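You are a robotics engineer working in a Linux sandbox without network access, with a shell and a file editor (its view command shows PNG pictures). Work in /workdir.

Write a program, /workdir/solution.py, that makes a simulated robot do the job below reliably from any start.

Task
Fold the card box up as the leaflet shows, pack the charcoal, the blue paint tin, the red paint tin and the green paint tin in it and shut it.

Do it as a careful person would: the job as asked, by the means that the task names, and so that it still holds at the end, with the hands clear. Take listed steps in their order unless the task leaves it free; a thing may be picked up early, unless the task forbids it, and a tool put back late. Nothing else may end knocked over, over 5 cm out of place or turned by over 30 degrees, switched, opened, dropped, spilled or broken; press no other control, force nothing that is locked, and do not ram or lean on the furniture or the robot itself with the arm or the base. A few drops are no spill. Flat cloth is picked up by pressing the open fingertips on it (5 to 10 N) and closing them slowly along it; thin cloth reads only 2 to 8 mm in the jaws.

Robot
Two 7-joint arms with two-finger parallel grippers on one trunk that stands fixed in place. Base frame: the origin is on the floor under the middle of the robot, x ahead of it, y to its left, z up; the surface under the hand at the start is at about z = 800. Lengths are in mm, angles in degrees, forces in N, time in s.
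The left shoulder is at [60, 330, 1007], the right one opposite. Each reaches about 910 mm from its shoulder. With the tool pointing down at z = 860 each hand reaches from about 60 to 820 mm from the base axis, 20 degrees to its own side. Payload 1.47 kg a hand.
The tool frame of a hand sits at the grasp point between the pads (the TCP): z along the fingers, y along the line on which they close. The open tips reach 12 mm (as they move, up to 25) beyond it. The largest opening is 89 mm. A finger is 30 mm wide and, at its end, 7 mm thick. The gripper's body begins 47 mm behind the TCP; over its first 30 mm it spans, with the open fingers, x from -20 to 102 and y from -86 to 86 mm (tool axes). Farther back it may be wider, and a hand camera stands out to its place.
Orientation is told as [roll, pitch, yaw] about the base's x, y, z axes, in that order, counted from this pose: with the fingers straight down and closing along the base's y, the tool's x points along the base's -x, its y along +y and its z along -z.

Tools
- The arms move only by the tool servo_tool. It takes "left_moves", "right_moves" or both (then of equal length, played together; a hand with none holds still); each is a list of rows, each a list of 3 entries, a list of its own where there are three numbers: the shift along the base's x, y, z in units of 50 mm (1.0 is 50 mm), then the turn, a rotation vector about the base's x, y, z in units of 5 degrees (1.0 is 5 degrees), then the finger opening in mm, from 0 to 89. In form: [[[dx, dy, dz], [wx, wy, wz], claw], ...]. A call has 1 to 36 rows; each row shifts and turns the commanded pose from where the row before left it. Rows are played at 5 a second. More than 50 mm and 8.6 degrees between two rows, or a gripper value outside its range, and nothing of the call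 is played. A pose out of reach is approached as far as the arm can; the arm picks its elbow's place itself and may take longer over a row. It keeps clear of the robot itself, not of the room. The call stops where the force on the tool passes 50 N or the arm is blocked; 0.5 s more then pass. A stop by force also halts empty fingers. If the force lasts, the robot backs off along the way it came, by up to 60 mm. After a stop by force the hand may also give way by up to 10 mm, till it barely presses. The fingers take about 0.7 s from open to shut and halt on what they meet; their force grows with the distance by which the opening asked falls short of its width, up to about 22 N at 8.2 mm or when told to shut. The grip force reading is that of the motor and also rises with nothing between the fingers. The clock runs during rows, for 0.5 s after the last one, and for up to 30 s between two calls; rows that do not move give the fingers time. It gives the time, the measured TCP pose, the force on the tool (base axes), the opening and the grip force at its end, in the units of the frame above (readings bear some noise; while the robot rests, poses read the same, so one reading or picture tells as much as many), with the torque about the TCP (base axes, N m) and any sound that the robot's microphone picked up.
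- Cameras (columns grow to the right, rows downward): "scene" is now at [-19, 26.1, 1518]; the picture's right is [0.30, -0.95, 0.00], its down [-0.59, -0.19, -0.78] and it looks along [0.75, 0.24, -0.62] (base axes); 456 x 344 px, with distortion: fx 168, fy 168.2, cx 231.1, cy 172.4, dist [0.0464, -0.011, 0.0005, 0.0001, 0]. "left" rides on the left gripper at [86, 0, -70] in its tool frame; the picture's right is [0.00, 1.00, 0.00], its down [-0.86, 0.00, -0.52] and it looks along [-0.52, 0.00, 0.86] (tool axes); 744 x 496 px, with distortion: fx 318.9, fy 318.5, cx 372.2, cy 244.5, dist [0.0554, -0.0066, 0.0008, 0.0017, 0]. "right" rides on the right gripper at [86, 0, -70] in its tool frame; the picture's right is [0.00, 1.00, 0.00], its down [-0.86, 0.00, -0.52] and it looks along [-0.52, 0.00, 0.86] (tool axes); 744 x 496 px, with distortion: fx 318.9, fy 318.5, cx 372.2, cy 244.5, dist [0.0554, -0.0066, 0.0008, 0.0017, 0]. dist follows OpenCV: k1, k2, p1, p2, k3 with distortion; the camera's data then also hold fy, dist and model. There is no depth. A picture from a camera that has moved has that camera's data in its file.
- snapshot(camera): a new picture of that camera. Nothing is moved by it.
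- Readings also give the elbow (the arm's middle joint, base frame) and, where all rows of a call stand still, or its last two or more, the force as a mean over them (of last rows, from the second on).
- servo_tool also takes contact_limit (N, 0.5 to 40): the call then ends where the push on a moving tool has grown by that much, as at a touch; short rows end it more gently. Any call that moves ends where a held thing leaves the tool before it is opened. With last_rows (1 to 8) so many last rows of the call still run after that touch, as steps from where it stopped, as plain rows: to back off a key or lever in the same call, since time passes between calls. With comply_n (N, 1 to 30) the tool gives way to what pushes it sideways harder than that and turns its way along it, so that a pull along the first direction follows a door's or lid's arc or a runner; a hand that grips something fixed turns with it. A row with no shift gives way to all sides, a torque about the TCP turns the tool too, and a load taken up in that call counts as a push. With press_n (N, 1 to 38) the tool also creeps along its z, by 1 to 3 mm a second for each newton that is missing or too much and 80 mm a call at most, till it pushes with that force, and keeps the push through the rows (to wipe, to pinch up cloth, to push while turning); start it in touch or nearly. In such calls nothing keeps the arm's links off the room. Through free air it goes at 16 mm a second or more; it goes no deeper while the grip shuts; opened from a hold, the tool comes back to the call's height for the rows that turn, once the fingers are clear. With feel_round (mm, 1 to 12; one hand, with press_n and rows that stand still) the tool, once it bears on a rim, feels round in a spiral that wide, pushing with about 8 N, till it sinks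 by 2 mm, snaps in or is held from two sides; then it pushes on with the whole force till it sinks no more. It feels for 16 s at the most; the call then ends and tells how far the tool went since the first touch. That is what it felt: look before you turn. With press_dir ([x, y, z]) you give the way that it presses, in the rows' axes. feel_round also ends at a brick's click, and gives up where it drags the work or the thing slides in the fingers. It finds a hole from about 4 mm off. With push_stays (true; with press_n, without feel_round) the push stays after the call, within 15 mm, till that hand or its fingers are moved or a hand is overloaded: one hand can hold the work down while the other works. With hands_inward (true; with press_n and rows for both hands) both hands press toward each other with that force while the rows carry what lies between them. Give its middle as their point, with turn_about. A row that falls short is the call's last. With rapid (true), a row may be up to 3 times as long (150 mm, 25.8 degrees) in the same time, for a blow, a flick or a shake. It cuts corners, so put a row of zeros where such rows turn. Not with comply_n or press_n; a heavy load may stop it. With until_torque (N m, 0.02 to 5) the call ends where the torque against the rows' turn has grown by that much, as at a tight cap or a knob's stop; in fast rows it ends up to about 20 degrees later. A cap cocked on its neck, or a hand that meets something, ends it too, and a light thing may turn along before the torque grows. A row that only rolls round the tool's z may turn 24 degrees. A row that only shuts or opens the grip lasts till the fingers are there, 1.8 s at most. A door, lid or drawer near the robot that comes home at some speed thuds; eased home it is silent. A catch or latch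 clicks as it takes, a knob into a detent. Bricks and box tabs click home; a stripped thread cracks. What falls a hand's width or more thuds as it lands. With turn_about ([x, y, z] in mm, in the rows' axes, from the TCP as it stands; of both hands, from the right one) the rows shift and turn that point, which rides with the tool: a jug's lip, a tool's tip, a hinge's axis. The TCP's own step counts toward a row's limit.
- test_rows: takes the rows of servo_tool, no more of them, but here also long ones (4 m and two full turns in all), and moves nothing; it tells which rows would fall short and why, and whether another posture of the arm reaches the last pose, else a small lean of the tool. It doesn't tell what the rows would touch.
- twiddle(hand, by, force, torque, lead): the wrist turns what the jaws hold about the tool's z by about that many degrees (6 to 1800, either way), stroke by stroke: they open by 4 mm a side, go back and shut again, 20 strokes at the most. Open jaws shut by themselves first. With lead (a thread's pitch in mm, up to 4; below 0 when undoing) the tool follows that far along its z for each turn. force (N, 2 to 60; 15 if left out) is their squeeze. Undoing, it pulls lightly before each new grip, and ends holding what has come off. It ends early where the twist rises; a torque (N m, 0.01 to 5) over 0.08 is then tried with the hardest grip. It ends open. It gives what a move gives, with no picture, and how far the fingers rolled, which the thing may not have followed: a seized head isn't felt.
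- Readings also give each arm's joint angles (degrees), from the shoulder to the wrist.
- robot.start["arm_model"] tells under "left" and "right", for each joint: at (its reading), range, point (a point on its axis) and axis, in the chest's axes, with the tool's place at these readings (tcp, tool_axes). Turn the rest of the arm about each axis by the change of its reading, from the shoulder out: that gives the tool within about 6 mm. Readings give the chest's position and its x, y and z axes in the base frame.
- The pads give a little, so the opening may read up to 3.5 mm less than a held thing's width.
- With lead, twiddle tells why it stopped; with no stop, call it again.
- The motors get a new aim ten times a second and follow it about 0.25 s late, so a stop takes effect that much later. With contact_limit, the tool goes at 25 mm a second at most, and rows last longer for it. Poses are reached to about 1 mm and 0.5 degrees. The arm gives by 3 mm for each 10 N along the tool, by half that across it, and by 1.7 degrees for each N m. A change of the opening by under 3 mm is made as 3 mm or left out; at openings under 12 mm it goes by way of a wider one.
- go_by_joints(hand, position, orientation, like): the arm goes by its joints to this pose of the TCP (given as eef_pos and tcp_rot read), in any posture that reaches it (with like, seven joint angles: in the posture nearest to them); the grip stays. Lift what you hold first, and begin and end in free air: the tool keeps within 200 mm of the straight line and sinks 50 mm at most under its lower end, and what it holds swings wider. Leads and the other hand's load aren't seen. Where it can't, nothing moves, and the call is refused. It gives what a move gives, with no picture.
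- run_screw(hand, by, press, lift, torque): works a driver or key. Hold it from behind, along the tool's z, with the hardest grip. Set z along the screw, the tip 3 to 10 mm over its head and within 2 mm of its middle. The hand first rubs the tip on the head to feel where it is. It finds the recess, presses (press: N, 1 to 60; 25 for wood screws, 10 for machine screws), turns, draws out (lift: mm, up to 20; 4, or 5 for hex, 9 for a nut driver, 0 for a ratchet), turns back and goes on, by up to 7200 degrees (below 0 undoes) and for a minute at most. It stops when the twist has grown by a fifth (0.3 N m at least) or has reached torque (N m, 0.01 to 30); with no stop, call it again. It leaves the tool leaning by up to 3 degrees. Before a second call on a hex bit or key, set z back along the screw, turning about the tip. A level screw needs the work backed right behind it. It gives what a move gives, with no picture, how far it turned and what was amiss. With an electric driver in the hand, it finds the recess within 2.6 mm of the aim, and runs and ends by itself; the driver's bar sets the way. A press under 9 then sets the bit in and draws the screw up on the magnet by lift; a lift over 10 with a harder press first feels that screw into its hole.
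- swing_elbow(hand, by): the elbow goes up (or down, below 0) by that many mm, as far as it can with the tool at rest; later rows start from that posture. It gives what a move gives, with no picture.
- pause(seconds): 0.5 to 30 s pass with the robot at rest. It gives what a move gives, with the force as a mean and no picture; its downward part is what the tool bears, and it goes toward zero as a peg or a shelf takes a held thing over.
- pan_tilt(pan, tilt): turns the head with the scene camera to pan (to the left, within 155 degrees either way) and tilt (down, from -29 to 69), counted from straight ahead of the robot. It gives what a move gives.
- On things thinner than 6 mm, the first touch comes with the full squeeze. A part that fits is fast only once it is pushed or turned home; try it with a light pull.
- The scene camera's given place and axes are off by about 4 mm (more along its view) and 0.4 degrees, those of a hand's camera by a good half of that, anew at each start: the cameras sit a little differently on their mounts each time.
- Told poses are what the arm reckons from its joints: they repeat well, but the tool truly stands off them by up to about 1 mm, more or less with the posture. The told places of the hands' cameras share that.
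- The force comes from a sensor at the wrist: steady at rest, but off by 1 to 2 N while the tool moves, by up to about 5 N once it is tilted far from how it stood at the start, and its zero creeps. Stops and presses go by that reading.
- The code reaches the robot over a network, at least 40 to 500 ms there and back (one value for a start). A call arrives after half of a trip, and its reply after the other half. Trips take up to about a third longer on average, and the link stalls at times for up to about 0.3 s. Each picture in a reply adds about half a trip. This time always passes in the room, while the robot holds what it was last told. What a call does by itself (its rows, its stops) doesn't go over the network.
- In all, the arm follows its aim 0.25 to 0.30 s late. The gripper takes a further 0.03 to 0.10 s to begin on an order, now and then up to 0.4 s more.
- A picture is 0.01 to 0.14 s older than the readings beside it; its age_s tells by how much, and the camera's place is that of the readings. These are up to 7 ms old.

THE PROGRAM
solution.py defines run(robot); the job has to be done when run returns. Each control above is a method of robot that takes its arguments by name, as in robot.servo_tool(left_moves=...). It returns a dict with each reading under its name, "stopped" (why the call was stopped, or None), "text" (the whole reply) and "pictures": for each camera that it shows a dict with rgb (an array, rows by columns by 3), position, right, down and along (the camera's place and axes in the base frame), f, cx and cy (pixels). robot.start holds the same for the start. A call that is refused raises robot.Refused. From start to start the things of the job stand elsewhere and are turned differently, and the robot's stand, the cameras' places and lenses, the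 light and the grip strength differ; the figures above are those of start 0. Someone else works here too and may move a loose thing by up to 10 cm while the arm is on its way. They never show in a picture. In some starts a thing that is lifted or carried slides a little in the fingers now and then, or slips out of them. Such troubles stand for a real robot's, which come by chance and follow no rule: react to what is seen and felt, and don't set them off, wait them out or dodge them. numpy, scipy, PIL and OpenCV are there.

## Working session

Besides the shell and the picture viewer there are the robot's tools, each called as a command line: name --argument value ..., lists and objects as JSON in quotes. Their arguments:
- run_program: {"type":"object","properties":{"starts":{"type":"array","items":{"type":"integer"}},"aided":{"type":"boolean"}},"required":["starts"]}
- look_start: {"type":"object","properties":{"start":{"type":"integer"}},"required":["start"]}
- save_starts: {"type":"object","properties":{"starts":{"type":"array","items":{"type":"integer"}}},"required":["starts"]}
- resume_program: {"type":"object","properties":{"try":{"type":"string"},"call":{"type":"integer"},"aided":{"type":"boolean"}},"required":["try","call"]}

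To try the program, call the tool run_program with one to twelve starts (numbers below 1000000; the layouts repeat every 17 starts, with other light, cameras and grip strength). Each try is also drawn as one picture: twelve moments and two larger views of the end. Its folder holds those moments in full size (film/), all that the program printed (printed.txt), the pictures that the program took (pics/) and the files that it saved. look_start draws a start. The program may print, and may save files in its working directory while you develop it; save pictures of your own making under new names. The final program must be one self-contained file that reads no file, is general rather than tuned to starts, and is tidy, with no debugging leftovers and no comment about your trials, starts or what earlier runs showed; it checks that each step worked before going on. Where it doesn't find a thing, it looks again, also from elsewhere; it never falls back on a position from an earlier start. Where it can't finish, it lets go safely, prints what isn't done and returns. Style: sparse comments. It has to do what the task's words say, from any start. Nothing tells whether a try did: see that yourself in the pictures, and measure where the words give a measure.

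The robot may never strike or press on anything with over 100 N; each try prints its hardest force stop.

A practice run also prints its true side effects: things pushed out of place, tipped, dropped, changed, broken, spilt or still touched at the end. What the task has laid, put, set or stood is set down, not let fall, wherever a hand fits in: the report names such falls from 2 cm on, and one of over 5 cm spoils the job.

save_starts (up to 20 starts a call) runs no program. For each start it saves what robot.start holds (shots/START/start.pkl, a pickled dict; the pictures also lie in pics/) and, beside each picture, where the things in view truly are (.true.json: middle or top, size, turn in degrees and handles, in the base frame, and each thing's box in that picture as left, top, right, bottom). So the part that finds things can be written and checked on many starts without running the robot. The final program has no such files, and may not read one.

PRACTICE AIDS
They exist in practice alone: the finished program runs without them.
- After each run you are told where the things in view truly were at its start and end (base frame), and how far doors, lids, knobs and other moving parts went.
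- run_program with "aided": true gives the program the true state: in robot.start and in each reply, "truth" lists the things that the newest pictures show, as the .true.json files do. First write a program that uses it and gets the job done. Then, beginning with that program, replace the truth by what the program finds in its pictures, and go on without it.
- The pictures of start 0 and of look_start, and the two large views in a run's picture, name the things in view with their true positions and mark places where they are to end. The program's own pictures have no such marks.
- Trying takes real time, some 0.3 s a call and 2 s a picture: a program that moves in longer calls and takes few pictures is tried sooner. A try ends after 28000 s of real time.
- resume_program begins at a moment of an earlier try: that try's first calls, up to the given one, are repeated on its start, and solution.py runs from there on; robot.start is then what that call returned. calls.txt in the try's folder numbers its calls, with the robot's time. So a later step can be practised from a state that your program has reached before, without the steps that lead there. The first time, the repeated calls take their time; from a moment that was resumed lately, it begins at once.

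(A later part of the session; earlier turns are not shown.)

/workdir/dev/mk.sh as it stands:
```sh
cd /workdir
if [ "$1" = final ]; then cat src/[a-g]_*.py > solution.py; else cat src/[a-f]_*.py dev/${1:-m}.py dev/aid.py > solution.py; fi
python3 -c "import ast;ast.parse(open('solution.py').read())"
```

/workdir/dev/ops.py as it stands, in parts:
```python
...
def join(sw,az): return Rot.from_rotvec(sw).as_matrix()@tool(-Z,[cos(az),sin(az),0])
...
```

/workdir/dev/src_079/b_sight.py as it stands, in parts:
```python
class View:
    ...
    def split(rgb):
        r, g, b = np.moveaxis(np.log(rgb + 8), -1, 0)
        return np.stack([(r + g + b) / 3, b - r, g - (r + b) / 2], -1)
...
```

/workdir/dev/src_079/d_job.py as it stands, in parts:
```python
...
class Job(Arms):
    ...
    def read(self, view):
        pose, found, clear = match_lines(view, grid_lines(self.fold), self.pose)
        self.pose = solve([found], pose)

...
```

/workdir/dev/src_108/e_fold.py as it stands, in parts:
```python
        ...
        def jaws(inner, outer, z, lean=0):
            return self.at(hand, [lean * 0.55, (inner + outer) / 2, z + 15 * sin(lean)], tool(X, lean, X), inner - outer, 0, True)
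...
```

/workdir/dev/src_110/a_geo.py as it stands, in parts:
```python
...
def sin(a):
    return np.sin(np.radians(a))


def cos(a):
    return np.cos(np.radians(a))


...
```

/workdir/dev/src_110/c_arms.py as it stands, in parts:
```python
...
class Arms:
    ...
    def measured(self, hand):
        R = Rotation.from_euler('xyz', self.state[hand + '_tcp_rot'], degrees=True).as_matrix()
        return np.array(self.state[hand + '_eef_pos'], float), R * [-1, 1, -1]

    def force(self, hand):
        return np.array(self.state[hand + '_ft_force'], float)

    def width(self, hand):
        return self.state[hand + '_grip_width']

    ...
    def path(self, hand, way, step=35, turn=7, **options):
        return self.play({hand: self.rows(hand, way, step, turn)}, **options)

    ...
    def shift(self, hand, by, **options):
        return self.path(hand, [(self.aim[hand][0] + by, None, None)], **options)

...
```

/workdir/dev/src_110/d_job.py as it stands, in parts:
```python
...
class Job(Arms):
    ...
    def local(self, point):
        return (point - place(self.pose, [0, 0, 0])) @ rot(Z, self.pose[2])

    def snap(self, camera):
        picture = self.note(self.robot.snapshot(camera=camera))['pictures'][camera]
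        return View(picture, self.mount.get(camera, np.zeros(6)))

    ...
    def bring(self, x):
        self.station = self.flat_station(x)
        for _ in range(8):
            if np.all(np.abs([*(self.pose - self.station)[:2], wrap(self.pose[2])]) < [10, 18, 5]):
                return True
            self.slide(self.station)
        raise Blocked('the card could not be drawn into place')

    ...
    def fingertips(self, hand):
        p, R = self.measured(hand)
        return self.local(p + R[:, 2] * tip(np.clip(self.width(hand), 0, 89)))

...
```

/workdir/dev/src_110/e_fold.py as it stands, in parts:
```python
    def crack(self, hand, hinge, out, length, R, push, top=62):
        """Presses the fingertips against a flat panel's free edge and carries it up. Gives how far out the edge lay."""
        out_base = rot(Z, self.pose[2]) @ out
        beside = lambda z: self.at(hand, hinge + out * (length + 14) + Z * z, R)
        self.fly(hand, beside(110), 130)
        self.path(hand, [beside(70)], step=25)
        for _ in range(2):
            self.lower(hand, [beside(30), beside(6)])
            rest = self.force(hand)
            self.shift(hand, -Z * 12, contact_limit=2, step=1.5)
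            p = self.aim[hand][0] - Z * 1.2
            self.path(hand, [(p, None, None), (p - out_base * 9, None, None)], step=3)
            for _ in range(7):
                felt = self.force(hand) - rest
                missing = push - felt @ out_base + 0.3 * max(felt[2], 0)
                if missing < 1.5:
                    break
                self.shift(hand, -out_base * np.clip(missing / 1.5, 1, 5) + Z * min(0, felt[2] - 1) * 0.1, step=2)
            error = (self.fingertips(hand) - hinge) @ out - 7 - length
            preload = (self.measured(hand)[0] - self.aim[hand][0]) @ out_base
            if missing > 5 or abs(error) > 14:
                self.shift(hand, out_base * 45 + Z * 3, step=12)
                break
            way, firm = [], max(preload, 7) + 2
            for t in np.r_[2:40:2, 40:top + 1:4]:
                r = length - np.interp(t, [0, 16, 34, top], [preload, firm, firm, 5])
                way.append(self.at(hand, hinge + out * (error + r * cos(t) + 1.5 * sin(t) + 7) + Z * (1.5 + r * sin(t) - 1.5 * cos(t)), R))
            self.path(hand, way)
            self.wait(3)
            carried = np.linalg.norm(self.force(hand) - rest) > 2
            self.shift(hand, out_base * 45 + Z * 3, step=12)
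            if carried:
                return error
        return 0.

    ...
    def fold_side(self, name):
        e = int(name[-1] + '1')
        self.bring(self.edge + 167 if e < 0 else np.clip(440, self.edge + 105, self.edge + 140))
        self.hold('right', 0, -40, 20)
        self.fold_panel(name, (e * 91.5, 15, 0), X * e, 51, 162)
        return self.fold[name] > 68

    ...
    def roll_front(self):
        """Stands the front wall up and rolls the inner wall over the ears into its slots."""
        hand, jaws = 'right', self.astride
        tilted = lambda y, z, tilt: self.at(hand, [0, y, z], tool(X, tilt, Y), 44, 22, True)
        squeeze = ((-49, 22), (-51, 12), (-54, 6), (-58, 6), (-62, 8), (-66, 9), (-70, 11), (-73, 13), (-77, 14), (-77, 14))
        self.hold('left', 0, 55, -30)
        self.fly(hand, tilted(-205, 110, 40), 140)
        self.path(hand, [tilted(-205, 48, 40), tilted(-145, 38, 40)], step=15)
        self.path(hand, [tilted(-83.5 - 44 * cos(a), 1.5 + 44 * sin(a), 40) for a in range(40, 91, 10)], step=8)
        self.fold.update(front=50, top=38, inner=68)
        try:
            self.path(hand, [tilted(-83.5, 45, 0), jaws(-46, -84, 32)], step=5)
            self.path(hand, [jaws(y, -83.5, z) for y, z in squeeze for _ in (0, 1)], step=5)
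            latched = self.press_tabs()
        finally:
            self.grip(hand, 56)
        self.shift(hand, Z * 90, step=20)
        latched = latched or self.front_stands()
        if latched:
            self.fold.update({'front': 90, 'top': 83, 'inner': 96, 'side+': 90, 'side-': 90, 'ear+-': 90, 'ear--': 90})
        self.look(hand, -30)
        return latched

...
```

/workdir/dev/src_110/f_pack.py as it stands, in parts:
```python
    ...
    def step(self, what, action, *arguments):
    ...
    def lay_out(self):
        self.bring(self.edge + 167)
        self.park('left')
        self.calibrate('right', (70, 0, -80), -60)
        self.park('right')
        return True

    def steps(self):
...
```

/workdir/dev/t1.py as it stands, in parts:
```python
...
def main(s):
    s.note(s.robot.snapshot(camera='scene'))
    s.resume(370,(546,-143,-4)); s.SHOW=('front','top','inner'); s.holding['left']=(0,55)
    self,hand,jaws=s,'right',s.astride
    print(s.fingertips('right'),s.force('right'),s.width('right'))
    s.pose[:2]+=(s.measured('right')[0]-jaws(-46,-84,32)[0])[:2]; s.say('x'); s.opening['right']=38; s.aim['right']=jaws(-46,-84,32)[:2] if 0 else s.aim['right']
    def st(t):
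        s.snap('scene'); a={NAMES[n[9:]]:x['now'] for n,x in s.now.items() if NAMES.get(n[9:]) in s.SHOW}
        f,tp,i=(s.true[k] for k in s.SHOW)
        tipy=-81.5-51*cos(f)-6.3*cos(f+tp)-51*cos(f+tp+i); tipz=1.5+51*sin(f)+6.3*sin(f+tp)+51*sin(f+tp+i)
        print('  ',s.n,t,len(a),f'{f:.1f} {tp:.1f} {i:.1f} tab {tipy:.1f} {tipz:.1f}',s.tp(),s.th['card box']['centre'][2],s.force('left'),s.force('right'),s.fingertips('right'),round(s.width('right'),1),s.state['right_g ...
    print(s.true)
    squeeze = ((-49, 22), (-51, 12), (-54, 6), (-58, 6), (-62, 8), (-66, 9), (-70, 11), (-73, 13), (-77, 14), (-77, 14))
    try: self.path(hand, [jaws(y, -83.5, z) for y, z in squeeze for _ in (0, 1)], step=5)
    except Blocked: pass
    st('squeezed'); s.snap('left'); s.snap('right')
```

resume_program --try "110_start219" --call 188 --aided true

```text
start 219: the program ran to its end; ended at 479 s after 5 calls; force stops 0; side effects: paint parcel is still touched; paint parcel front is still touched; paint parcel inner is still touched; picture: runs/111_start219/film.png
truly, at the start (base frame, mm): card box middle [546.0, 226.0, 801.0], turned 16.0 degrees; charcoal middle [538.0, -242.0, 819.0], turned -1.0 degrees; card box inside top [545.0, 228.0, 803.0], turned 16.0 degrees; blue paint tin middle [518.0, -40.0, 819.0], turned -14.0 degrees; red paint tin middle [583.0, -107.0, 819.0], turned 1.0 degrees; green paint tin middle [509.0, -164.0, 819.0], turned 16.0 degrees; card box left side middle [433.0, 193.0, 801.0], turned to 0.0 degrees (shut 90.0, open 0.0); card box left front ear middle [464.0, 90.0, 801.0], turned to -0.0 degrees (shut 90.0, open 0.0); card box left back ear middle [403.0, 296.0, 801.0], turned to 0.0 degrees (shut 90.0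, open 0.0); card box front wall middle [576.0, 124.0, 801.0], turned to -0.0 degrees (shut 90.0, open 0.0); card box back wall middle [515.0, 329.0, 801.0], turned to -0.0 degrees (shut 90.0, open 0.0); card box wall top middle [584.0, 96.0, 801.0], turned to -0.0 degrees (shut 90.0, open 0.0); goods board middle [546.0, -143.0, 804.0], turned -4.0 degrees; card box inner wall middle [592.0, 69.0, 801.0], turned to -0.0 degrees (shut 90.0, open 0.0); card box left lid wing middle [383.0, 400.0, 801.0], turned to 0.0 degrees (shut 90.0, open 0.0); card box right side middle [658.0, 260.0, 801.0], turned to 0.0 degrees (shut 90.0, open 0.0)
truly, at the end (base frame, mm): card box middle [483.0, 228.0, 802.0], turned -5.0 degrees; charcoal middle [538.0, -242.0, 819.0], turned -1.0 degrees; card box inside top [484.0, 229.0, 803.0], turned -5.0 degrees; blue paint tin middle [519.0, -95.0, 819.0], turned -14.0 degrees; red paint tin middle [583.0, -107.0, 819.0], turned 1.0 degrees; green paint tin middle [509.0, -164.0, 819.0], turned 16.0 degrees; card box inner wall middle [476.0, 153.0, 831.0], turned to 110.3 degrees (shut 90.0, open 0.0); card box front wall middle [476.0, 146.0, 828.0], turned to 90.0 degrees (shut 90.0, open 0.0); card box wall top middle [476.0, 150.0, 855.0], turned to 69.8 degrees (shut 90.0, open 0.0); card box back wall middle [493.0, 334.0, 801.0], turned to 0.4 degrees (shut 90.0, open 0.0); card box right front ear middle [538.0, 144.0, 828.0], turned to 89.6 degrees (shut 90.0, open 0.0); card box right back ear middle [554.0, 303.0, 827.0], turned to 82.8 degrees (shut 90.0, open 0.0); card box left front ear middle [414.0, 156.0, 828.0], turned to 89.6 degrees (shut 90.0, open 0.0); card box left back ear middle [428.0, 313.0, 827.0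], turned to 86.9 degrees (shut 90.0, open 0.0); card box right side middle [575.0, 219.0, 828.0], turned to 89.3 degrees (shut 90.0, open 0.0); card box left side middle [392.0, 236.0, 828.0], turned to 89.9 degrees (shut 90.0, open 0.0)
truly, parts that move: card box left side turns from 90 (shut) to 0 (open) degrees: 0 at the start, 0 to 154.2 on the way, 89.9 at the end; card box left front ear turns from 90 (shut) to 0 (open) degrees: -0 at the start, -56.8 to 148 on the way, 89.6 at the end; card box left back ear turns from 90 (shut) to 0 (open) degrees: 0 at the start, -56.8 to 147.2 on the way, 86.9 at the end; card box front wall turns from 90 (shut) to 0 (open) degrees: -0 at the start, -0.1 to 90 on the way, 90 at the end; card box back wall turns from 90 (shut) to 0 (open) degrees: -0 at the start, -0 to 0.4 on the way, 0.4 at the end; card box wall top turns from 90 (shut) to 0 (open) degrees: -0 at the start, -0 to 74.6 on the way, 69.8 at the end; card box inner wall turns from 90 (shut) to 0 (open) degrees: -0 at the start, -0.1 to 110.3 on the way, 110.3 at the end; card box left lid wing turns from 90 (shut) to 0 (open) degrees: 0 at the start, 0 to 0.1 on the way, 0 at the end
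```

```bash
cd /workdir; cat $(ls -d runs/*_start219 | tail -1)/trace.txt | cut -c1-260
```

```text
[  2.8 -65.5  32.2] [0.6 0.6 3. ] 38.0
  1  473s x [484. 229.  -5.] err [ 2.7 -0.6  0. ] top=75 inner=55 front=89 ear++=83 ear-+=87 ear+-=91 ear--=90 side+=88 side-=88
{'top': 74.6, 'inner': 54.8, 'front': 88.9, 'back': 0.0, 'ear++': 82.8, 'ear-+': 86.9, 'ear+-': 91.4, 'ear--': 89.5, 'side+': 87.7, 'side-': 88.3}
   3 squeezed 3 90.0 69.8 110.3 tab -75.7 3.7 [483. 228.  -5.] 802.0 [-0.3  4.8 33.6] [ 3.7  4.  -5.2] [ -1.7 -79.6   8.3] 9.2 19.4
```

```bash
cd /workdir && python3 - <<'E'
s=open('dev/t1.py').read()
a=s.index("    try: self.path")
s=s[:a]+'''    def show(t): print(t,s.n,s.force('left'),s.state['left_torque'],s.fingertips('left'),s.force('right'),s.state['right_torque'],s.fingertips('right'),s.local(s.aim['right'][0])-s.local(s.measured('right')[0]),round(s.width('right'),1),s.state['right_gripper_force'],s.state['right_tcp_rot'])
    show('start')
    try:
        self.path(hand, [jaws(y, -83.5, z) for y, z in squeeze for _ in (0, 1)], step=5); show('squeezed')
        self.path(hand, [jaws(-72, -85, 14)] * 2 + [jaws(-72, -85, 12, 45)], step=5, turn=5); show('lean')
    except Blocked: show('blocked'); print(s.state['text'])
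    st('end'); s.snap('left'); s.snap('right')
'''
open('dev/t1.py','w').write(s)
E
sh dev/mk.sh t1
```

```text
(no output)
```

resume_program --try "110_start219" --call 188 --aided true

```text
start 219: the program ran to its end; ended at 483 s after 6 calls; force stops 0; side effects: paint parcel is still touched; paint parcel front is still touched; paint parcel inner is still touched; picture: runs/112_start219/film.png
truly, at the start (base frame, mm): card box middle [546.0, 226.0, 801.0], turned 16.0 degrees; charcoal middle [538.0, -242.0, 819.0], turned -1.0 degrees; card box inside top [545.0, 228.0, 803.0], turned 16.0 degrees; blue paint tin middle [518.0, -40.0, 819.0], turned -14.0 degrees; red paint tin middle [583.0, -107.0, 819.0], turned 1.0 degrees; green paint tin middle [509.0, -164.0, 819.0], turned 16.0 degrees; card box left side middle [433.0, 193.0, 801.0], turned to 0.0 degrees (shut 90.0, open 0.0); card box left front ear middle [464.0, 90.0, 801.0], turned to -0.0 degrees (shut 90.0, open 0.0); card box left back ear middle [403.0, 296.0, 801.0], turned to 0.0 degrees (shut 90.0, open 0.0); card box front wall middle [576.0, 124.0, 801.0], turned to -0.0 degrees (shut 90.0, open 0.0); card box back wall middle [515.0, 329.0, 801.0], turned to -0.0 degrees (shut 90.0, open 0.0); card box wall top middle [584.0, 96.0, 801.0], turned to -0.0 degrees (shut 90.0, open 0.0); goods board middle [546.0, -143.0, 804.0], turned -4.0 degrees; card box inner wall middle [592.0, 69.0, 801.0], turned to -0.0 degrees (shut 90.0, open 0.0); card box left lid wing middle [383.0, 400.0, 801.0], turned to 0.0 degrees (shut 90.0, open 0.0); card box right side middle [658.0, 260.0, 801.0], turned to 0.0 degrees (shut 90.0, open 0.0)
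truly, at the end (base frame, mm): card box middle [483.0, 227.0, 801.0], turned -5.0 degrees; charcoal middle [538.0, -242.0, 819.0], turned -1.0 degrees; card box inside top [484.0, 229.0, 803.0], turned -5.0 degrees; blue paint tin middle [519.0, -95.0, 819.0], turned -14.0 degrees; card box inner wall middle [477.0, 153.0, 830.0], turned to 109.0 degrees (shut 90.0, open 0.0); card box front wall middle [476.0, 146.0, 827.0], turned to 89.8 degrees (shut 90.0, open 0.0); card box wall top middle [476.0, 149.0, 854.0], turned to 69.5 degrees (shut 90.0, open 0.0); card box back wall middle [494.0, 334.0, 802.0], turned to 0.0 degrees (shut 90.0, open 0.0); card box right front ear middle [538.0, 144.0, 827.0], turned to 89.6 degrees (shut 90.0, open 0.0); card box right back ear middle [554.0, 303.0, 827.0], turned to 82.8 degrees (shut 90.0, open 0.0); card box left back ear middle [428.0, 313.0, 827.0], turned to 86.9 degrees (shut 90.0, open 0.0); card box right side middle [575.0, 219.0, 827.0], turned to 89.3 degrees (shut 90.0, open 0.0); card box left side middle [392.0, 236.0, 827.0], turned to 89.9 degrees (shut 90.0, open 0.0); card box lid middle [503.0, 436.0, 802.0], turned to -0.0 degrees (shut 90.0, open 0.0); card box left lid wing middle [397.0, 449.0, 802.0], turned to 0.0 degrees (shut 90.0, open 0.0); card box lid flap middle [512.0, 533.0, 801.0], turned to 0.0 degrees (shut 90.0, open 0.0)
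truly, parts that move: card box left side turns from 90 (shut) to 0 (open) degrees: 0 at the start, 0 to 89.9 on the way, 89.9 at the end; card box left front ear turns from 90 (shut) to 0 (open) degrees: -0 at the start, -0 to 89.6 on the way, 89.6 at the end; card box left back ear turns from 90 (shut) to 0 (open) degrees: 0 at the start, 0 to 86.9 on the way, 86.9 at the end; card box front wall turns from 90 (shut) to 0 (open) degrees: -0 at the start, -0 to 90 on the way, 89.8 at the end; card box back wall turns from 90 (shut) to 0 (open) degrees: -0 at the start, -0 to 0.4 on the way, 0 at the end; card box wall top turns from 90 (shut) to 0 (open) degrees: -0 at the start, -0 to 74.6 on the way, 69.5 at the end; card box inner wall turns from 90 (shut) to 0 (open) degrees: -0 at the start, -0 to 110.3 on the way, 109 at the end; card box left lid wing turns from 90 (shut) to 0 (open) degrees: 0 at the start, 0 to 0 on the way, 0 at the end
```

```bash
cd /workdir; cat $(ls -d runs/*_start219 | tail -1)/trace.txt | cut -c1-260
```

```text
[  2.8 -65.5  32.2] [0.6 0.6 3. ] 38.0
  1  473s x [484. 229.  -5.] err [ 2.7 -0.6  0. ] top=75 inner=55 front=89 ear++=83 ear-+=87 ear+-=91 ear--=90 side+=88 side-=88
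{'top': 74.6, 'inner': 54.8, 'front': 88.9, 'back': 0.0, 'ear++': 82.8, 'ear-+': 86.9, 'ear+-': 91.4, 'ear--': 89.5, 'side+': 87.7, 'side-': 88.3}
start 1 [ 0.5  6.3 32.9] [-0.2, 0.12, -0.05] [-0.8 58.4  5.2] [0.6 0.6 3. ] [0.03, -0.02, 0.01] [  0.1 -65.   32.2] [0. 0. 0.] 38.0 0.3 [0.1, 0.2, 174.8]
squeezed 2 [-0.3  4.8 33.6] [-0.22, 0.14, -0.19] [-1.1 57.   5.2] [ 3.7  4.  -5.2] [-0.1, -0.06, -0.08] [ -1.7 -79.6   8.3] [ 1.6 -0.7  5.6] 9.2 19.4 [0.1, -0.2, 174.8]
lean 3 [ 0.   4.7 33.2] [-0.24, 0.12, -0.16] [-1.  56.7  5.1] [-0.1  0.3 -0.3] [-0.05, -0.03, -0.04] [ 23.4 -78.   21.3] [ 1.2 -0.4  1.1] 13.2 0.2 [0.1, 44.5, 175.4]
   4 end 3 89.8 69.5 109.0 tab -74.3 3.7 [483. 227.  -5.] 801.0 [ 0.   4.7 33.2] [-0.1  0.3 -0.3] [ 23.4 -78.   21.3] 13.2 0.2
```

```bash
cd /workdir && python3 - <<'E'
s=open('src/e_fold.py').read()
old="(-73, 13), (-77, 14), (-77, 14))"
assert old in s
open('src/e_fold.py','w').write(s.replace(old,"(-73, 13), (-77, 13), (-77, 7))"))
import glob
for d in sorted(glob.glob('runs/110_start*')):
    L=[l.split() for l in open(d+'/calls.txt') if l[0].isdigit()]
    t=[float(l[1]) for l in L]; k=[l[3][:2] for l in L]; dt=[0]+[b-a for a,b in zip(t,t[1:])]
    print(d[-3:],' '.join(f"{L[i][0]}:{int(dt[i]-0.2)}" for i in range(len(L)) if k[i]=='pa' and dt[i]>3)[:230])
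E
```

```text
204 57:3 66:3 74:7 104:3 113:3 121:7 151:3 159:7 167:8 175:8 192:8 210:8 222:3 228:4 237:6 334:3 350:5 373:3 382:7 396:3 405:7 413:7 437:7 516:4 529:15 534:5
205 57:3 65:7 109:3 117:7 125:8 133:8 150:8 167:8 179:3 185:4 194:6 249:3 266:5 287:3 296:7 308:3 317:7 325:7 348:7 451:4 464:15 469:5
207 99:3 108:3 116:7 145:3 153:7 189:3 197:7 206:8 214:8 232:8 249:8 262:3 268:4 277:6 331:3 347:5 370:3 379:7 390:3 399:7 407:7 430:7 504:4 517:15 522:5
208 63:3 72:3 80:7 110:3 118:7 126:8 134:8 151:8 168:8 179:3 185:4 194:6 247:3 263:5 284:3 293:7 305:3 314:7 322:7 345:7 418:4 431:15 436:5
209 48:3 56:7 86:3 94:3 102:7 111:8 119:8 137:8 154:8 166:3 172:4 181:6 259:3 275:5 297:3 306:7 318:3 326:3 335:7 343:7 366:7 438:4 451:15 456:5
210 62:3 70:7 106:3 114:7 122:8 130:8 147:8 164:8 176:3 182:4 191:6 242:3 258:5 279:3 288:7 301:3 310:7 318:7 341:7 414:4 427:15 432:5
212 64:3 72:7 102:3 110:7 118:8 127:8 144:8 162:8 174:3 180:4 189:6 252:3 268:5 290:3 299:7 310:3 319:7 327:7 350:7 423:4 435:15 440:5
214 54:3 62:7 106:3 114:7 122:8 130:8 138:8 146:8
215 62:3 70:7 101:3 110:3 118:7 126:8 134:8 151:8 168:8 181:3 187:4 196:6 251:3 267:5 289:3 298:7 309:3 318:7 326:7 349:7 422:4 435:15 440:5
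217 57:3 65:7 95:3 103:7 111:8 119:8 137:8 155:8 167:3 173:4 182:6 237:3 253:5 275:3 284:7 295:3 302:3 311:7 319:7 342:7 414:4 427:15 432:5
219 54:3 62:7 92:3 100:7 108:8 116:8 133:8 151:8 163:3 169:4 178:6 254:3 270:5 291:3 300:7 312:3 321:7 329:7 352:7 425:4 437:15 442:5
220 56:3 65:3 73:7 103:3 111:7 142:3 150:7 158:8 167:8 184:8 201:8 214:3 220:4 229:6 293:3 309:5 330:3 339:7 350:3 359:7 367:7 390:7 478:4 491:15 496:5
```

```bash
cd /workdir && python3 - <<'E'
s=open('src/e_fold.py').read()
for old,new in (
("            self.shift(hand, -Z * 12, contact_limit=2, step=1.5)\n","            sunk = 0 if self.shift(hand, -Z * 12, contact_limit=2, step=1.5) else 7\n"),
("Z * (1.5 + r * sin(t) - 1.5 * cos(t)), R))\n            self.path(hand, way)","Z * (1.5 + r * sin(t) - 1.5 * cos(t) - sunk), R))\n            self.path(hand, way)"),
("""        e = int(name[-1] + '1')
        self.bring(self.edge + 167 if e < 0 else np.clip(440, self.edge + 105, self.edge + 140))
""",'''        """The near side overhangs the bench, so that the fingertips can reach below its edge."""
        e = int(name[-1] + '1')
        self.bring(np.clip(440, self.edge + 105, self.edge + (122 if e < 0 else 140)))
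''')):
    assert old in s, old
    s=s.replace(old,new)
open('src/e_fold.py','w').write(s)
s=open('src/f_pack.py').read()
old="        self.bring(self.edge + 167)\n"
assert old in s
open('src/f_pack.py','w').write(s.replace(old,"        self.bring(np.clip(440, self.edge + 105, self.edge + 122))\n"))
E
cat > dev/t1.py <<'E'
TRACE='survey calibrate slide crack fold_side fold_ear'.split()
def main(s):
    for st in list(s.steps())[:5]: s.step(*st)
E
sh dev/mk.sh t1
```

```text
(no output)
```

resume_program --try "110_start204" --call 1 --aided true

```text
start 204: the program ran to its end; ended at 41 s after 21 calls; force stops 0; side effects: none; picture: runs/113_start204/film.png
truly, at the start (base frame, mm): card box middle [488.0, 347.0, 801.0], turned -11.0 degrees; charcoal middle [700.0, -52.0, 819.0], turned 57.0 degrees; card box inside top [488.0, 348.0, 803.0], turned -11.0 degrees; blue paint tin middle [518.0, 38.0, 819.0], turned 44.0 degrees; red paint tin middle [610.0, 58.0, 819.0], turned 59.0 degrees; green paint tin middle [618.0, -36.0, 819.0], turned 74.0 degrees; card box left side middle [373.0, 369.0, 801.0], turned to 0.0 degrees (shut 90.0, open 0.0); card box left front ear middle [352.0, 264.0, 801.0], turned to -0.0 degrees (shut 90.0, open 0.0); card box front wall middle [467.0, 241.0, 801.0], turned to -0.0 degrees (shut 90.0, open 0.0); card box left back ear middle [394.0, 474.0, 801.0], turned to 0.0 degrees (shut 90.0, open 0.0); card box wall top middle [462.0, 213.0, 801.0], turned to -0.0 degrees (shut 90.0, open 0.0); card box inner wall middle [456.0, 185.0, 801.0], turned to -0.0 degrees (shut 90.0, open 0.0); card box back wall middle [509.0, 452.0, 801.0], turned to -0.0 degrees (shut 90.0, open 0.0); card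 box right side middle [603.0, 324.0, 801.0], turned to 0.0 degrees (shut 90.0, open 0.0); card box right front ear middle [582.0, 219.0, 801.0], turned to -0.0 degrees (shut 90.0, open 0.0); card box left lid wing middle [424.0, 576.0, 801.0], turned to 0.0 degrees (shut 90.0, open 0.0)
truly, at the end (base frame, mm): card box middle [488.0, 347.0, 801.0], turned -11.0 degrees; charcoal middle [700.0, -52.0, 819.0], turned 57.0 degrees; card box inside top [488.0, 348.0, 803.0], turned -11.0 degrees; blue paint tin middle [518.0, 38.0, 819.0], turned 44.0 degrees; red paint tin middle [610.0, 58.0, 819.0], turned 59.0 degrees; green paint tin middle [618.0, -36.0, 819.0], turned 74.0 degrees; card box left lid wing middle [424.0, 576.0, 801.0], turned to 0.0 degrees (shut 90.0, open 0.0); card box lid flap middle [547.0, 648.0, 801.0], turned to 0.0 degrees (shut 90.0, open 0.0); card box lid middle [528.0, 552.0, 801.0], turned to 0.0 degrees (shut 90.0, open 0.0); card box left back ear middle [394.0, 474.0, 801.0], turned to 0.0 degrees (shut 90.0, open 0.0); card box inner wall middle [456.0, 185.0, 801.0], turned to -0.0 degrees (shut 90.0, open 0.0); card box wall top middle [462.0, 213.0, 801.0], turned to -0.0 degrees (shut 90.0, open 0.0); goods board middle [620.0, 7.0, 804.0], turned 54.0 degrees; card box front wall middle [467.0, 241.0, 801.0], turned to -0.0 degrees (shut 90.0, open 0.0); card box right front ear middle [582.0, 219.0, 801.0], turned to -0.0 degrees (shut 90.0, open 0.0); card box back wall middle [509.0, 452.0, 801.0], turned to -0.0 degrees (shut 90.0, open 0.0)
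truly, parts that move: card box left side turns from 90 (shut) to 0 (open) degrees: 0 at the start, 0 to 0 on the way, 0 at the end; card box left front ear turns from 90 (shut) to 0 (open) degrees: -0 at the start, -0 to -0 on the way, -0 at the end; card box front wall turns from 90 (shut) to 0 (open) degrees: -0 at the start, -0 to -0 on the way, -0 at the end; card box left back ear turns from 90 (shut) to 0 (open) degrees: 0 at the start, 0 to 0 on the way, 0 at the end; card box wall top turns from 90 (shut) to 0 (open) degrees: -0 at the start, -0 to -0 on the way, -0 at the end; card box inner wall turns from 90 (shut) to 0 (open) degrees: -0 at the start, -0 to -0 on the way, -0 at the end; card box back wall turns from 90 (shut) to 0 (open) degrees: -0 at the start, -0 to -0 on the way, -0 at the end; card box right side turns from 90 (shut) to 0 (open) degrees: 0 at the start, 0 to 0 on the way, 0 at the end
    r=f(s,*a,**k); s.say(name+' '+' '.join(str(x) for x in a[:2] if isinstance(x,(str,int)))+(f' -> {r:.1f}' i    raise Failed('the board with the goods was not found')
<run_path>.Failed: the board with the goods was not found
```

resume_program --try "110_start210" --call 1 --aided true

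```text
start 210: the program ran to its end; ended at 312 s after 138 calls; force stops 0; side effects: paint parcel is still touched; picture: runs/114_start210/film.png
truly, at the start (base frame, mm): card box middle [485.0, 112.0, 801.0], turned 13.0 degrees; charcoal middle [415.0, -265.0, 819.0], turned -107.0 degrees; card box inside top [485.0, 113.0, 803.0], turned 13.0 degrees; blue paint tin middle [615.0, -299.0, 819.0], turned -120.0 degrees; red paint tin middle [533.0, -344.0, 819.0], turned -105.0 degrees; green paint tin middle [499.0, -258.0, 819.0], turned -90.0 degrees; card box left side middle [371.0, 85.0, 801.0], turned to 0.0 degrees (shut 90.0, open 0.0); card box left front ear middle [396.0, -20.0, 801.0], turned to -0.0 degrees (shut 90.0, open 0.0); card box front wall middle [510.0, 7.0, 801.0], turned to -0.0 degrees (shut 90.0, open 0.0); card box left back ear middle [347.0, 189.0, 801.0], turned to 0.0 degrees (shut 90.0, open 0.0); card box wall top middle [517.0, -21.0, 801.0], turned to -0.0 degrees (shut 90.0, open 0.0); card box inner wall middle [523.0, -48.0, 801.0], turned to -0.0 degrees (shut 90.0, open 0.0); card box back wall middle [461.0, 216.0, 801.0], turned to -0.0 degrees (shut 90.0, open 0.0); goods board middle [509.0, -299.0, 804.0], turned -110.0 degrees; card box right side middle [600.0, 139.0, 801.0], turned to 0.0 degrees (shut 90.0, open 0.0); card box right front ear middle [624.0, 34.0, 801.0], turned to -0.0 degrees (shut 90.0, open 0.0)
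truly, at the end (base frame, mm): card box middle [401.0, 170.0, 801.0], turned -2.0 degrees; charcoal middle [415.0, -265.0, 819.0], turned -107.0 degrees; card box inside top [401.0, 171.0, 803.0], turned -2.0 degrees; card box front wall middle [397.0, 62.0, 802.0], turned to 0.0 degrees (shut 90.0, open 0.0); card box wall top middle [396.0, 33.0, 802.0], turned to -0.0 degrees (shut 90.0, open 0.0); card box left side middle [309.0, 173.0, 827.0], turned to 88.1 degrees (shut 90.0, open 0.0); card box right side middle [494.0, 166.0, 827.0], turned to 86.9 degrees (shut 90.0, open 0.0); card box inner wall middle [395.0, 5.0, 802.0], turned to 0.0 degrees (shut 90.0, open 0.0); card box left front ear middle [295.0, 67.0, 827.0], turned to -20.3 degrees (shut 90.0, open 0.0); card box right front ear middle [497.0, 60.0, 827.0], turned to -12.6 degrees (shut 90.0, open 0.0); card box left back ear middle [340.0, 251.0, 828.0], turned to 87.4 degrees (shut 90.0, open 0.0); card box back wall middle [404.0, 277.0, 801.0], turned to 0.0 degrees (shut 90.0, open 0.0); card box right back ear middle [503.0, 272.0, 827.0], turned to -12.6 degrees (shut 90.0, open 0.0); card box lid middle [408.0, 379.0, 801.0], turned to -0.0 degrees (shut 90.0, open 0.0); card box left lid wing middle [301.0, 386.0, 802.0], turned to 0.1 degrees (shut 90.0, open 0.0); card box right lid wing middle [515.0, 378.0, 802.0], turned to 0.0 degrees (shut 90.0, open 0.0)
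truly, parts that move: card box left side turns from 90 (shut) to 0 (open) degrees: 0 at the start, 0 to 150.4 on the way, 88.1 at the end; card box left front ear turns from 90 (shut) to 0 (open) degrees: -0 at the start, -43.1 to 0.1 on the way, -20.3 at the end; card box front wall turns from 90 (shut) to 0 (open) degrees: -0 at the start, -0 to 0.1 on the way, 0 at the end; card box left back ear turns from 90 (shut) to 0 (open) degrees: 0 at the start, -43 to 147.5 on the way, 87.4 at the end; card box wall top turns from 90 (shut) to 0 (open) degrees: -0 at the start, -0.1 to -0 on the way, -0 at the end; card box inner wall turns from 90 (shut) to 0 (open) degrees: -0 at the start, -0 to 0.1 on the way, 0 at the end; card box back wall turns from 90 (shut) to 0 (open) degrees: -0 at the start, -0 to -0 on the way, 0 at the end; card box right side turns from 90 (shut) to 0 (open) degrees: 0 at the start, 0 to 146.7 on the way, 86.9 at the end
101  215s fold_side side+ FALSE [404. 169.  -3.] err [0.7 0.  0.4]
```

```bash
cd /workdir; cp dev/final_110.py solution.py; for s in 204 210; do cat $(ls -d runs/*_start$s | tail -1)/trace.txt | cut -c1-160; done
```

```text
 12   28s calibrate left [488. 347. -11.] err [-0.5 -0.1 -0.3] 
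Traceback (most recent call last):
  File "solution.py", line 1394, in run
    try: main(s)
         ~~~~^^^
  File "solution.py", line 1337, in main
    for st in list(s.steps())[:5]: s.step(*st)
                                   ~~~~~~^^^^^
  File "solution.py", line 1275, in step
    if action(*arguments):
       ~~~~~~^^^^^^^^^^^^
  File "solution.py", line 1388, in g
    r=f(s,*a,**k); s.say(name+' '+' '.join(str(x) for x in a[:2] if isinstance(x,(str,int)))+(f' -> {r:.1f}' if isinstance(r,float) else ' FALSE' if r is not No
  File "solution.py", line 639, in survey
    raise Failed('the board with the goods was not found')
<run_path>.Failed: the board with the goods was not found
 21   41s end [488. 347. -11.] err [-0.5 -0.1 -0.3] 
 10   22s calibrate left [485. 112.  13.] err [ 1.4 -0.3  0. ] 
 16   33s survey  [485. 112.  13.] err [ 1.4 -0.3  0. ] 
 30   60s slide  [409. 163.  -1.] err [1.3 0.4 0. ] 
 38   74s slide  [397. 168.  -1.] err [ 1.  -0.2 -0.2] 
 45   87s calibrate right [397. 168.  -1.] err [ 0.1  0.  -0.1] 
      carried [0.1 0.5 0.4] [ 2.5 -0.5 32.2]
      carried [-4.3  0.5  2.9] [ 3.6 -0.4 31.9]
 68  146s crack left -> -1.0 [406. 169.  -3.] err [-6.6  0.4  1.9] side-=34
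      asked side- 89.0 true 88.8
 78  169s fold_side side- [406. 169.  -3.] err [ 1.4 -0.   0. ] ear-+=-20 side-=89 ear--=-20
 91  190s crack left -> 0.0 [404. 169.  -2.] err [ 3.4 -0.  -1. ] 
      asked side+ 0 true 0.0
101  215s fold_side side+ FALSE [404. 169.  -3.] err [0.7 0.  0.4] 
fold up the sides: not right yet
      carried [0.4 0.3 0.1] [-0.8 -1.8 32.5]
      carried [ 3.4  0.  -1.6] [-1.2 -1.6 32.6]
120  260s crack left -> -1.4 [401. 170.  -2.] err [ 3.7 -1.  -0.6] side+=36
      asked side+ 87.0 true 86.9
130  284s fold_side side+ [401. 170.  -2.] err [ 0.8 -0.3  0.1] ear++=-13 side+=87 ear+-=-13
      asked ear-+ 88.0 true 87.4
138  312s fold_ear ear-+ [401. 170.  -2.] err [ 1.1 -0.4  0.1] ear-+=87
```

```bash
cd /workdir; ls; ls runs | tail -20; ls runs/113_start204 runs/113_start204/pics; cat dev/mk.sh
```

```text
dev
pics
runs
shots
solution.py
src
start0
106_start118
107_start118
108_start118
109_start118
110_start204
110_start205
110_start207
110_start208
110_start209
110_start210
110_start212
110_start214
110_start215
110_start217
110_start219
110_start220
111_start219
112_start219
113_start204
114_start210
runs/113_start204:
calls.txt
film
film.png
log.pkl
pics
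printed.txt
solution.py
trace.txt

runs/113_start204/pics:
006_left.json
006_left.png
010_left.json
010_left.png
013_left.json
013_left.png
017_left.json
017_left.png
019_left.json
019_left.png
023_right.json
023_right.png
025_right.json
025_right.png
028_right.json
028_right.png
cd /workdir
if [ "$1" = final ]; then cat src/[a-g]_*.py > solution.py; else cat src/[a-f]_*.py dev/${1:-m}.py dev/aid.py > solution.py; fi
python3 -c "import ast;ast.parse(open('solution.py').read())"
```

```bash
cd /workdir; diff -r dev/src_110 src; wc -l src/*.py
```

```text
diff -r dev/src_110/b_sight.py src/b_sight.py
185c185
<         fold[asked] = angle if clear > (0.33 if asked == 'back' else 0.55) else 0
---
>         fold[asked] = angle if clear > (0.33 if asked == 'back' or abs(angle - 90) < 8 else 0.55) else 0
diff -r dev/src_110/e_fold.py src/e_fold.py
10c10
<             self.shift(hand, -Z * 12, contact_limit=2, step=1.5)
---
>             sunk = 0 if self.shift(hand, -Z * 12, contact_limit=2, step=1.5) else 7
27c27
<                 way.append(self.at(hand, hinge + out * (error + r * cos(t) + 1.5 * sin(t) + 7) + Z * (1.5 + r * sin(t) - 1.5 * cos(t)), R))
---
>                 way.append(self.at(hand, hinge + out * (error + r * cos(t) + 1.5 * sin(t) + 7) + Z * (1.5 + r * sin(t) - 1.5 * cos(t) - sunk), R))
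62a63
>         """The near side overhangs the bench, so that the fingertips can reach below its edge."""
64c65
<         self.bring(self.edge + 167 if e < 0 else np.clip(440, self.edge + 105, self.edge + 140))
---
>         self.bring(np.clip(440, self.edge + 105, self.edge + (122 if e < 0 else 140)))
190c191
<         squeeze = ((-49, 22), (-51, 12), (-54, 6), (-58, 6), (-62, 8), (-66, 9), (-70, 11), (-73, 13), (-77, 14), (-77, 14))
---
>         squeeze = ((-49, 22), (-51, 12), (-54, 6), (-58, 6), (-62, 8), (-66, 9), (-70, 11), (-73, 13), (-77, 13), (-77, 7))
diff -r dev/src_110/f_pack.py src/f_pack.py
248c248
<         self.bring(self.edge + 167)
---
>         self.bring(np.clip(440, self.edge + 105, self.edge + 122))
   53 src/a_geo.py
   79 src/b_model.py
  279 src/b_sight.py
  157 src/c_arms.py
  200 src/d_job.py
  292 src/e_fold.py
  274 src/f_pack.py
   15 src/g_run.py
 1349 total
```

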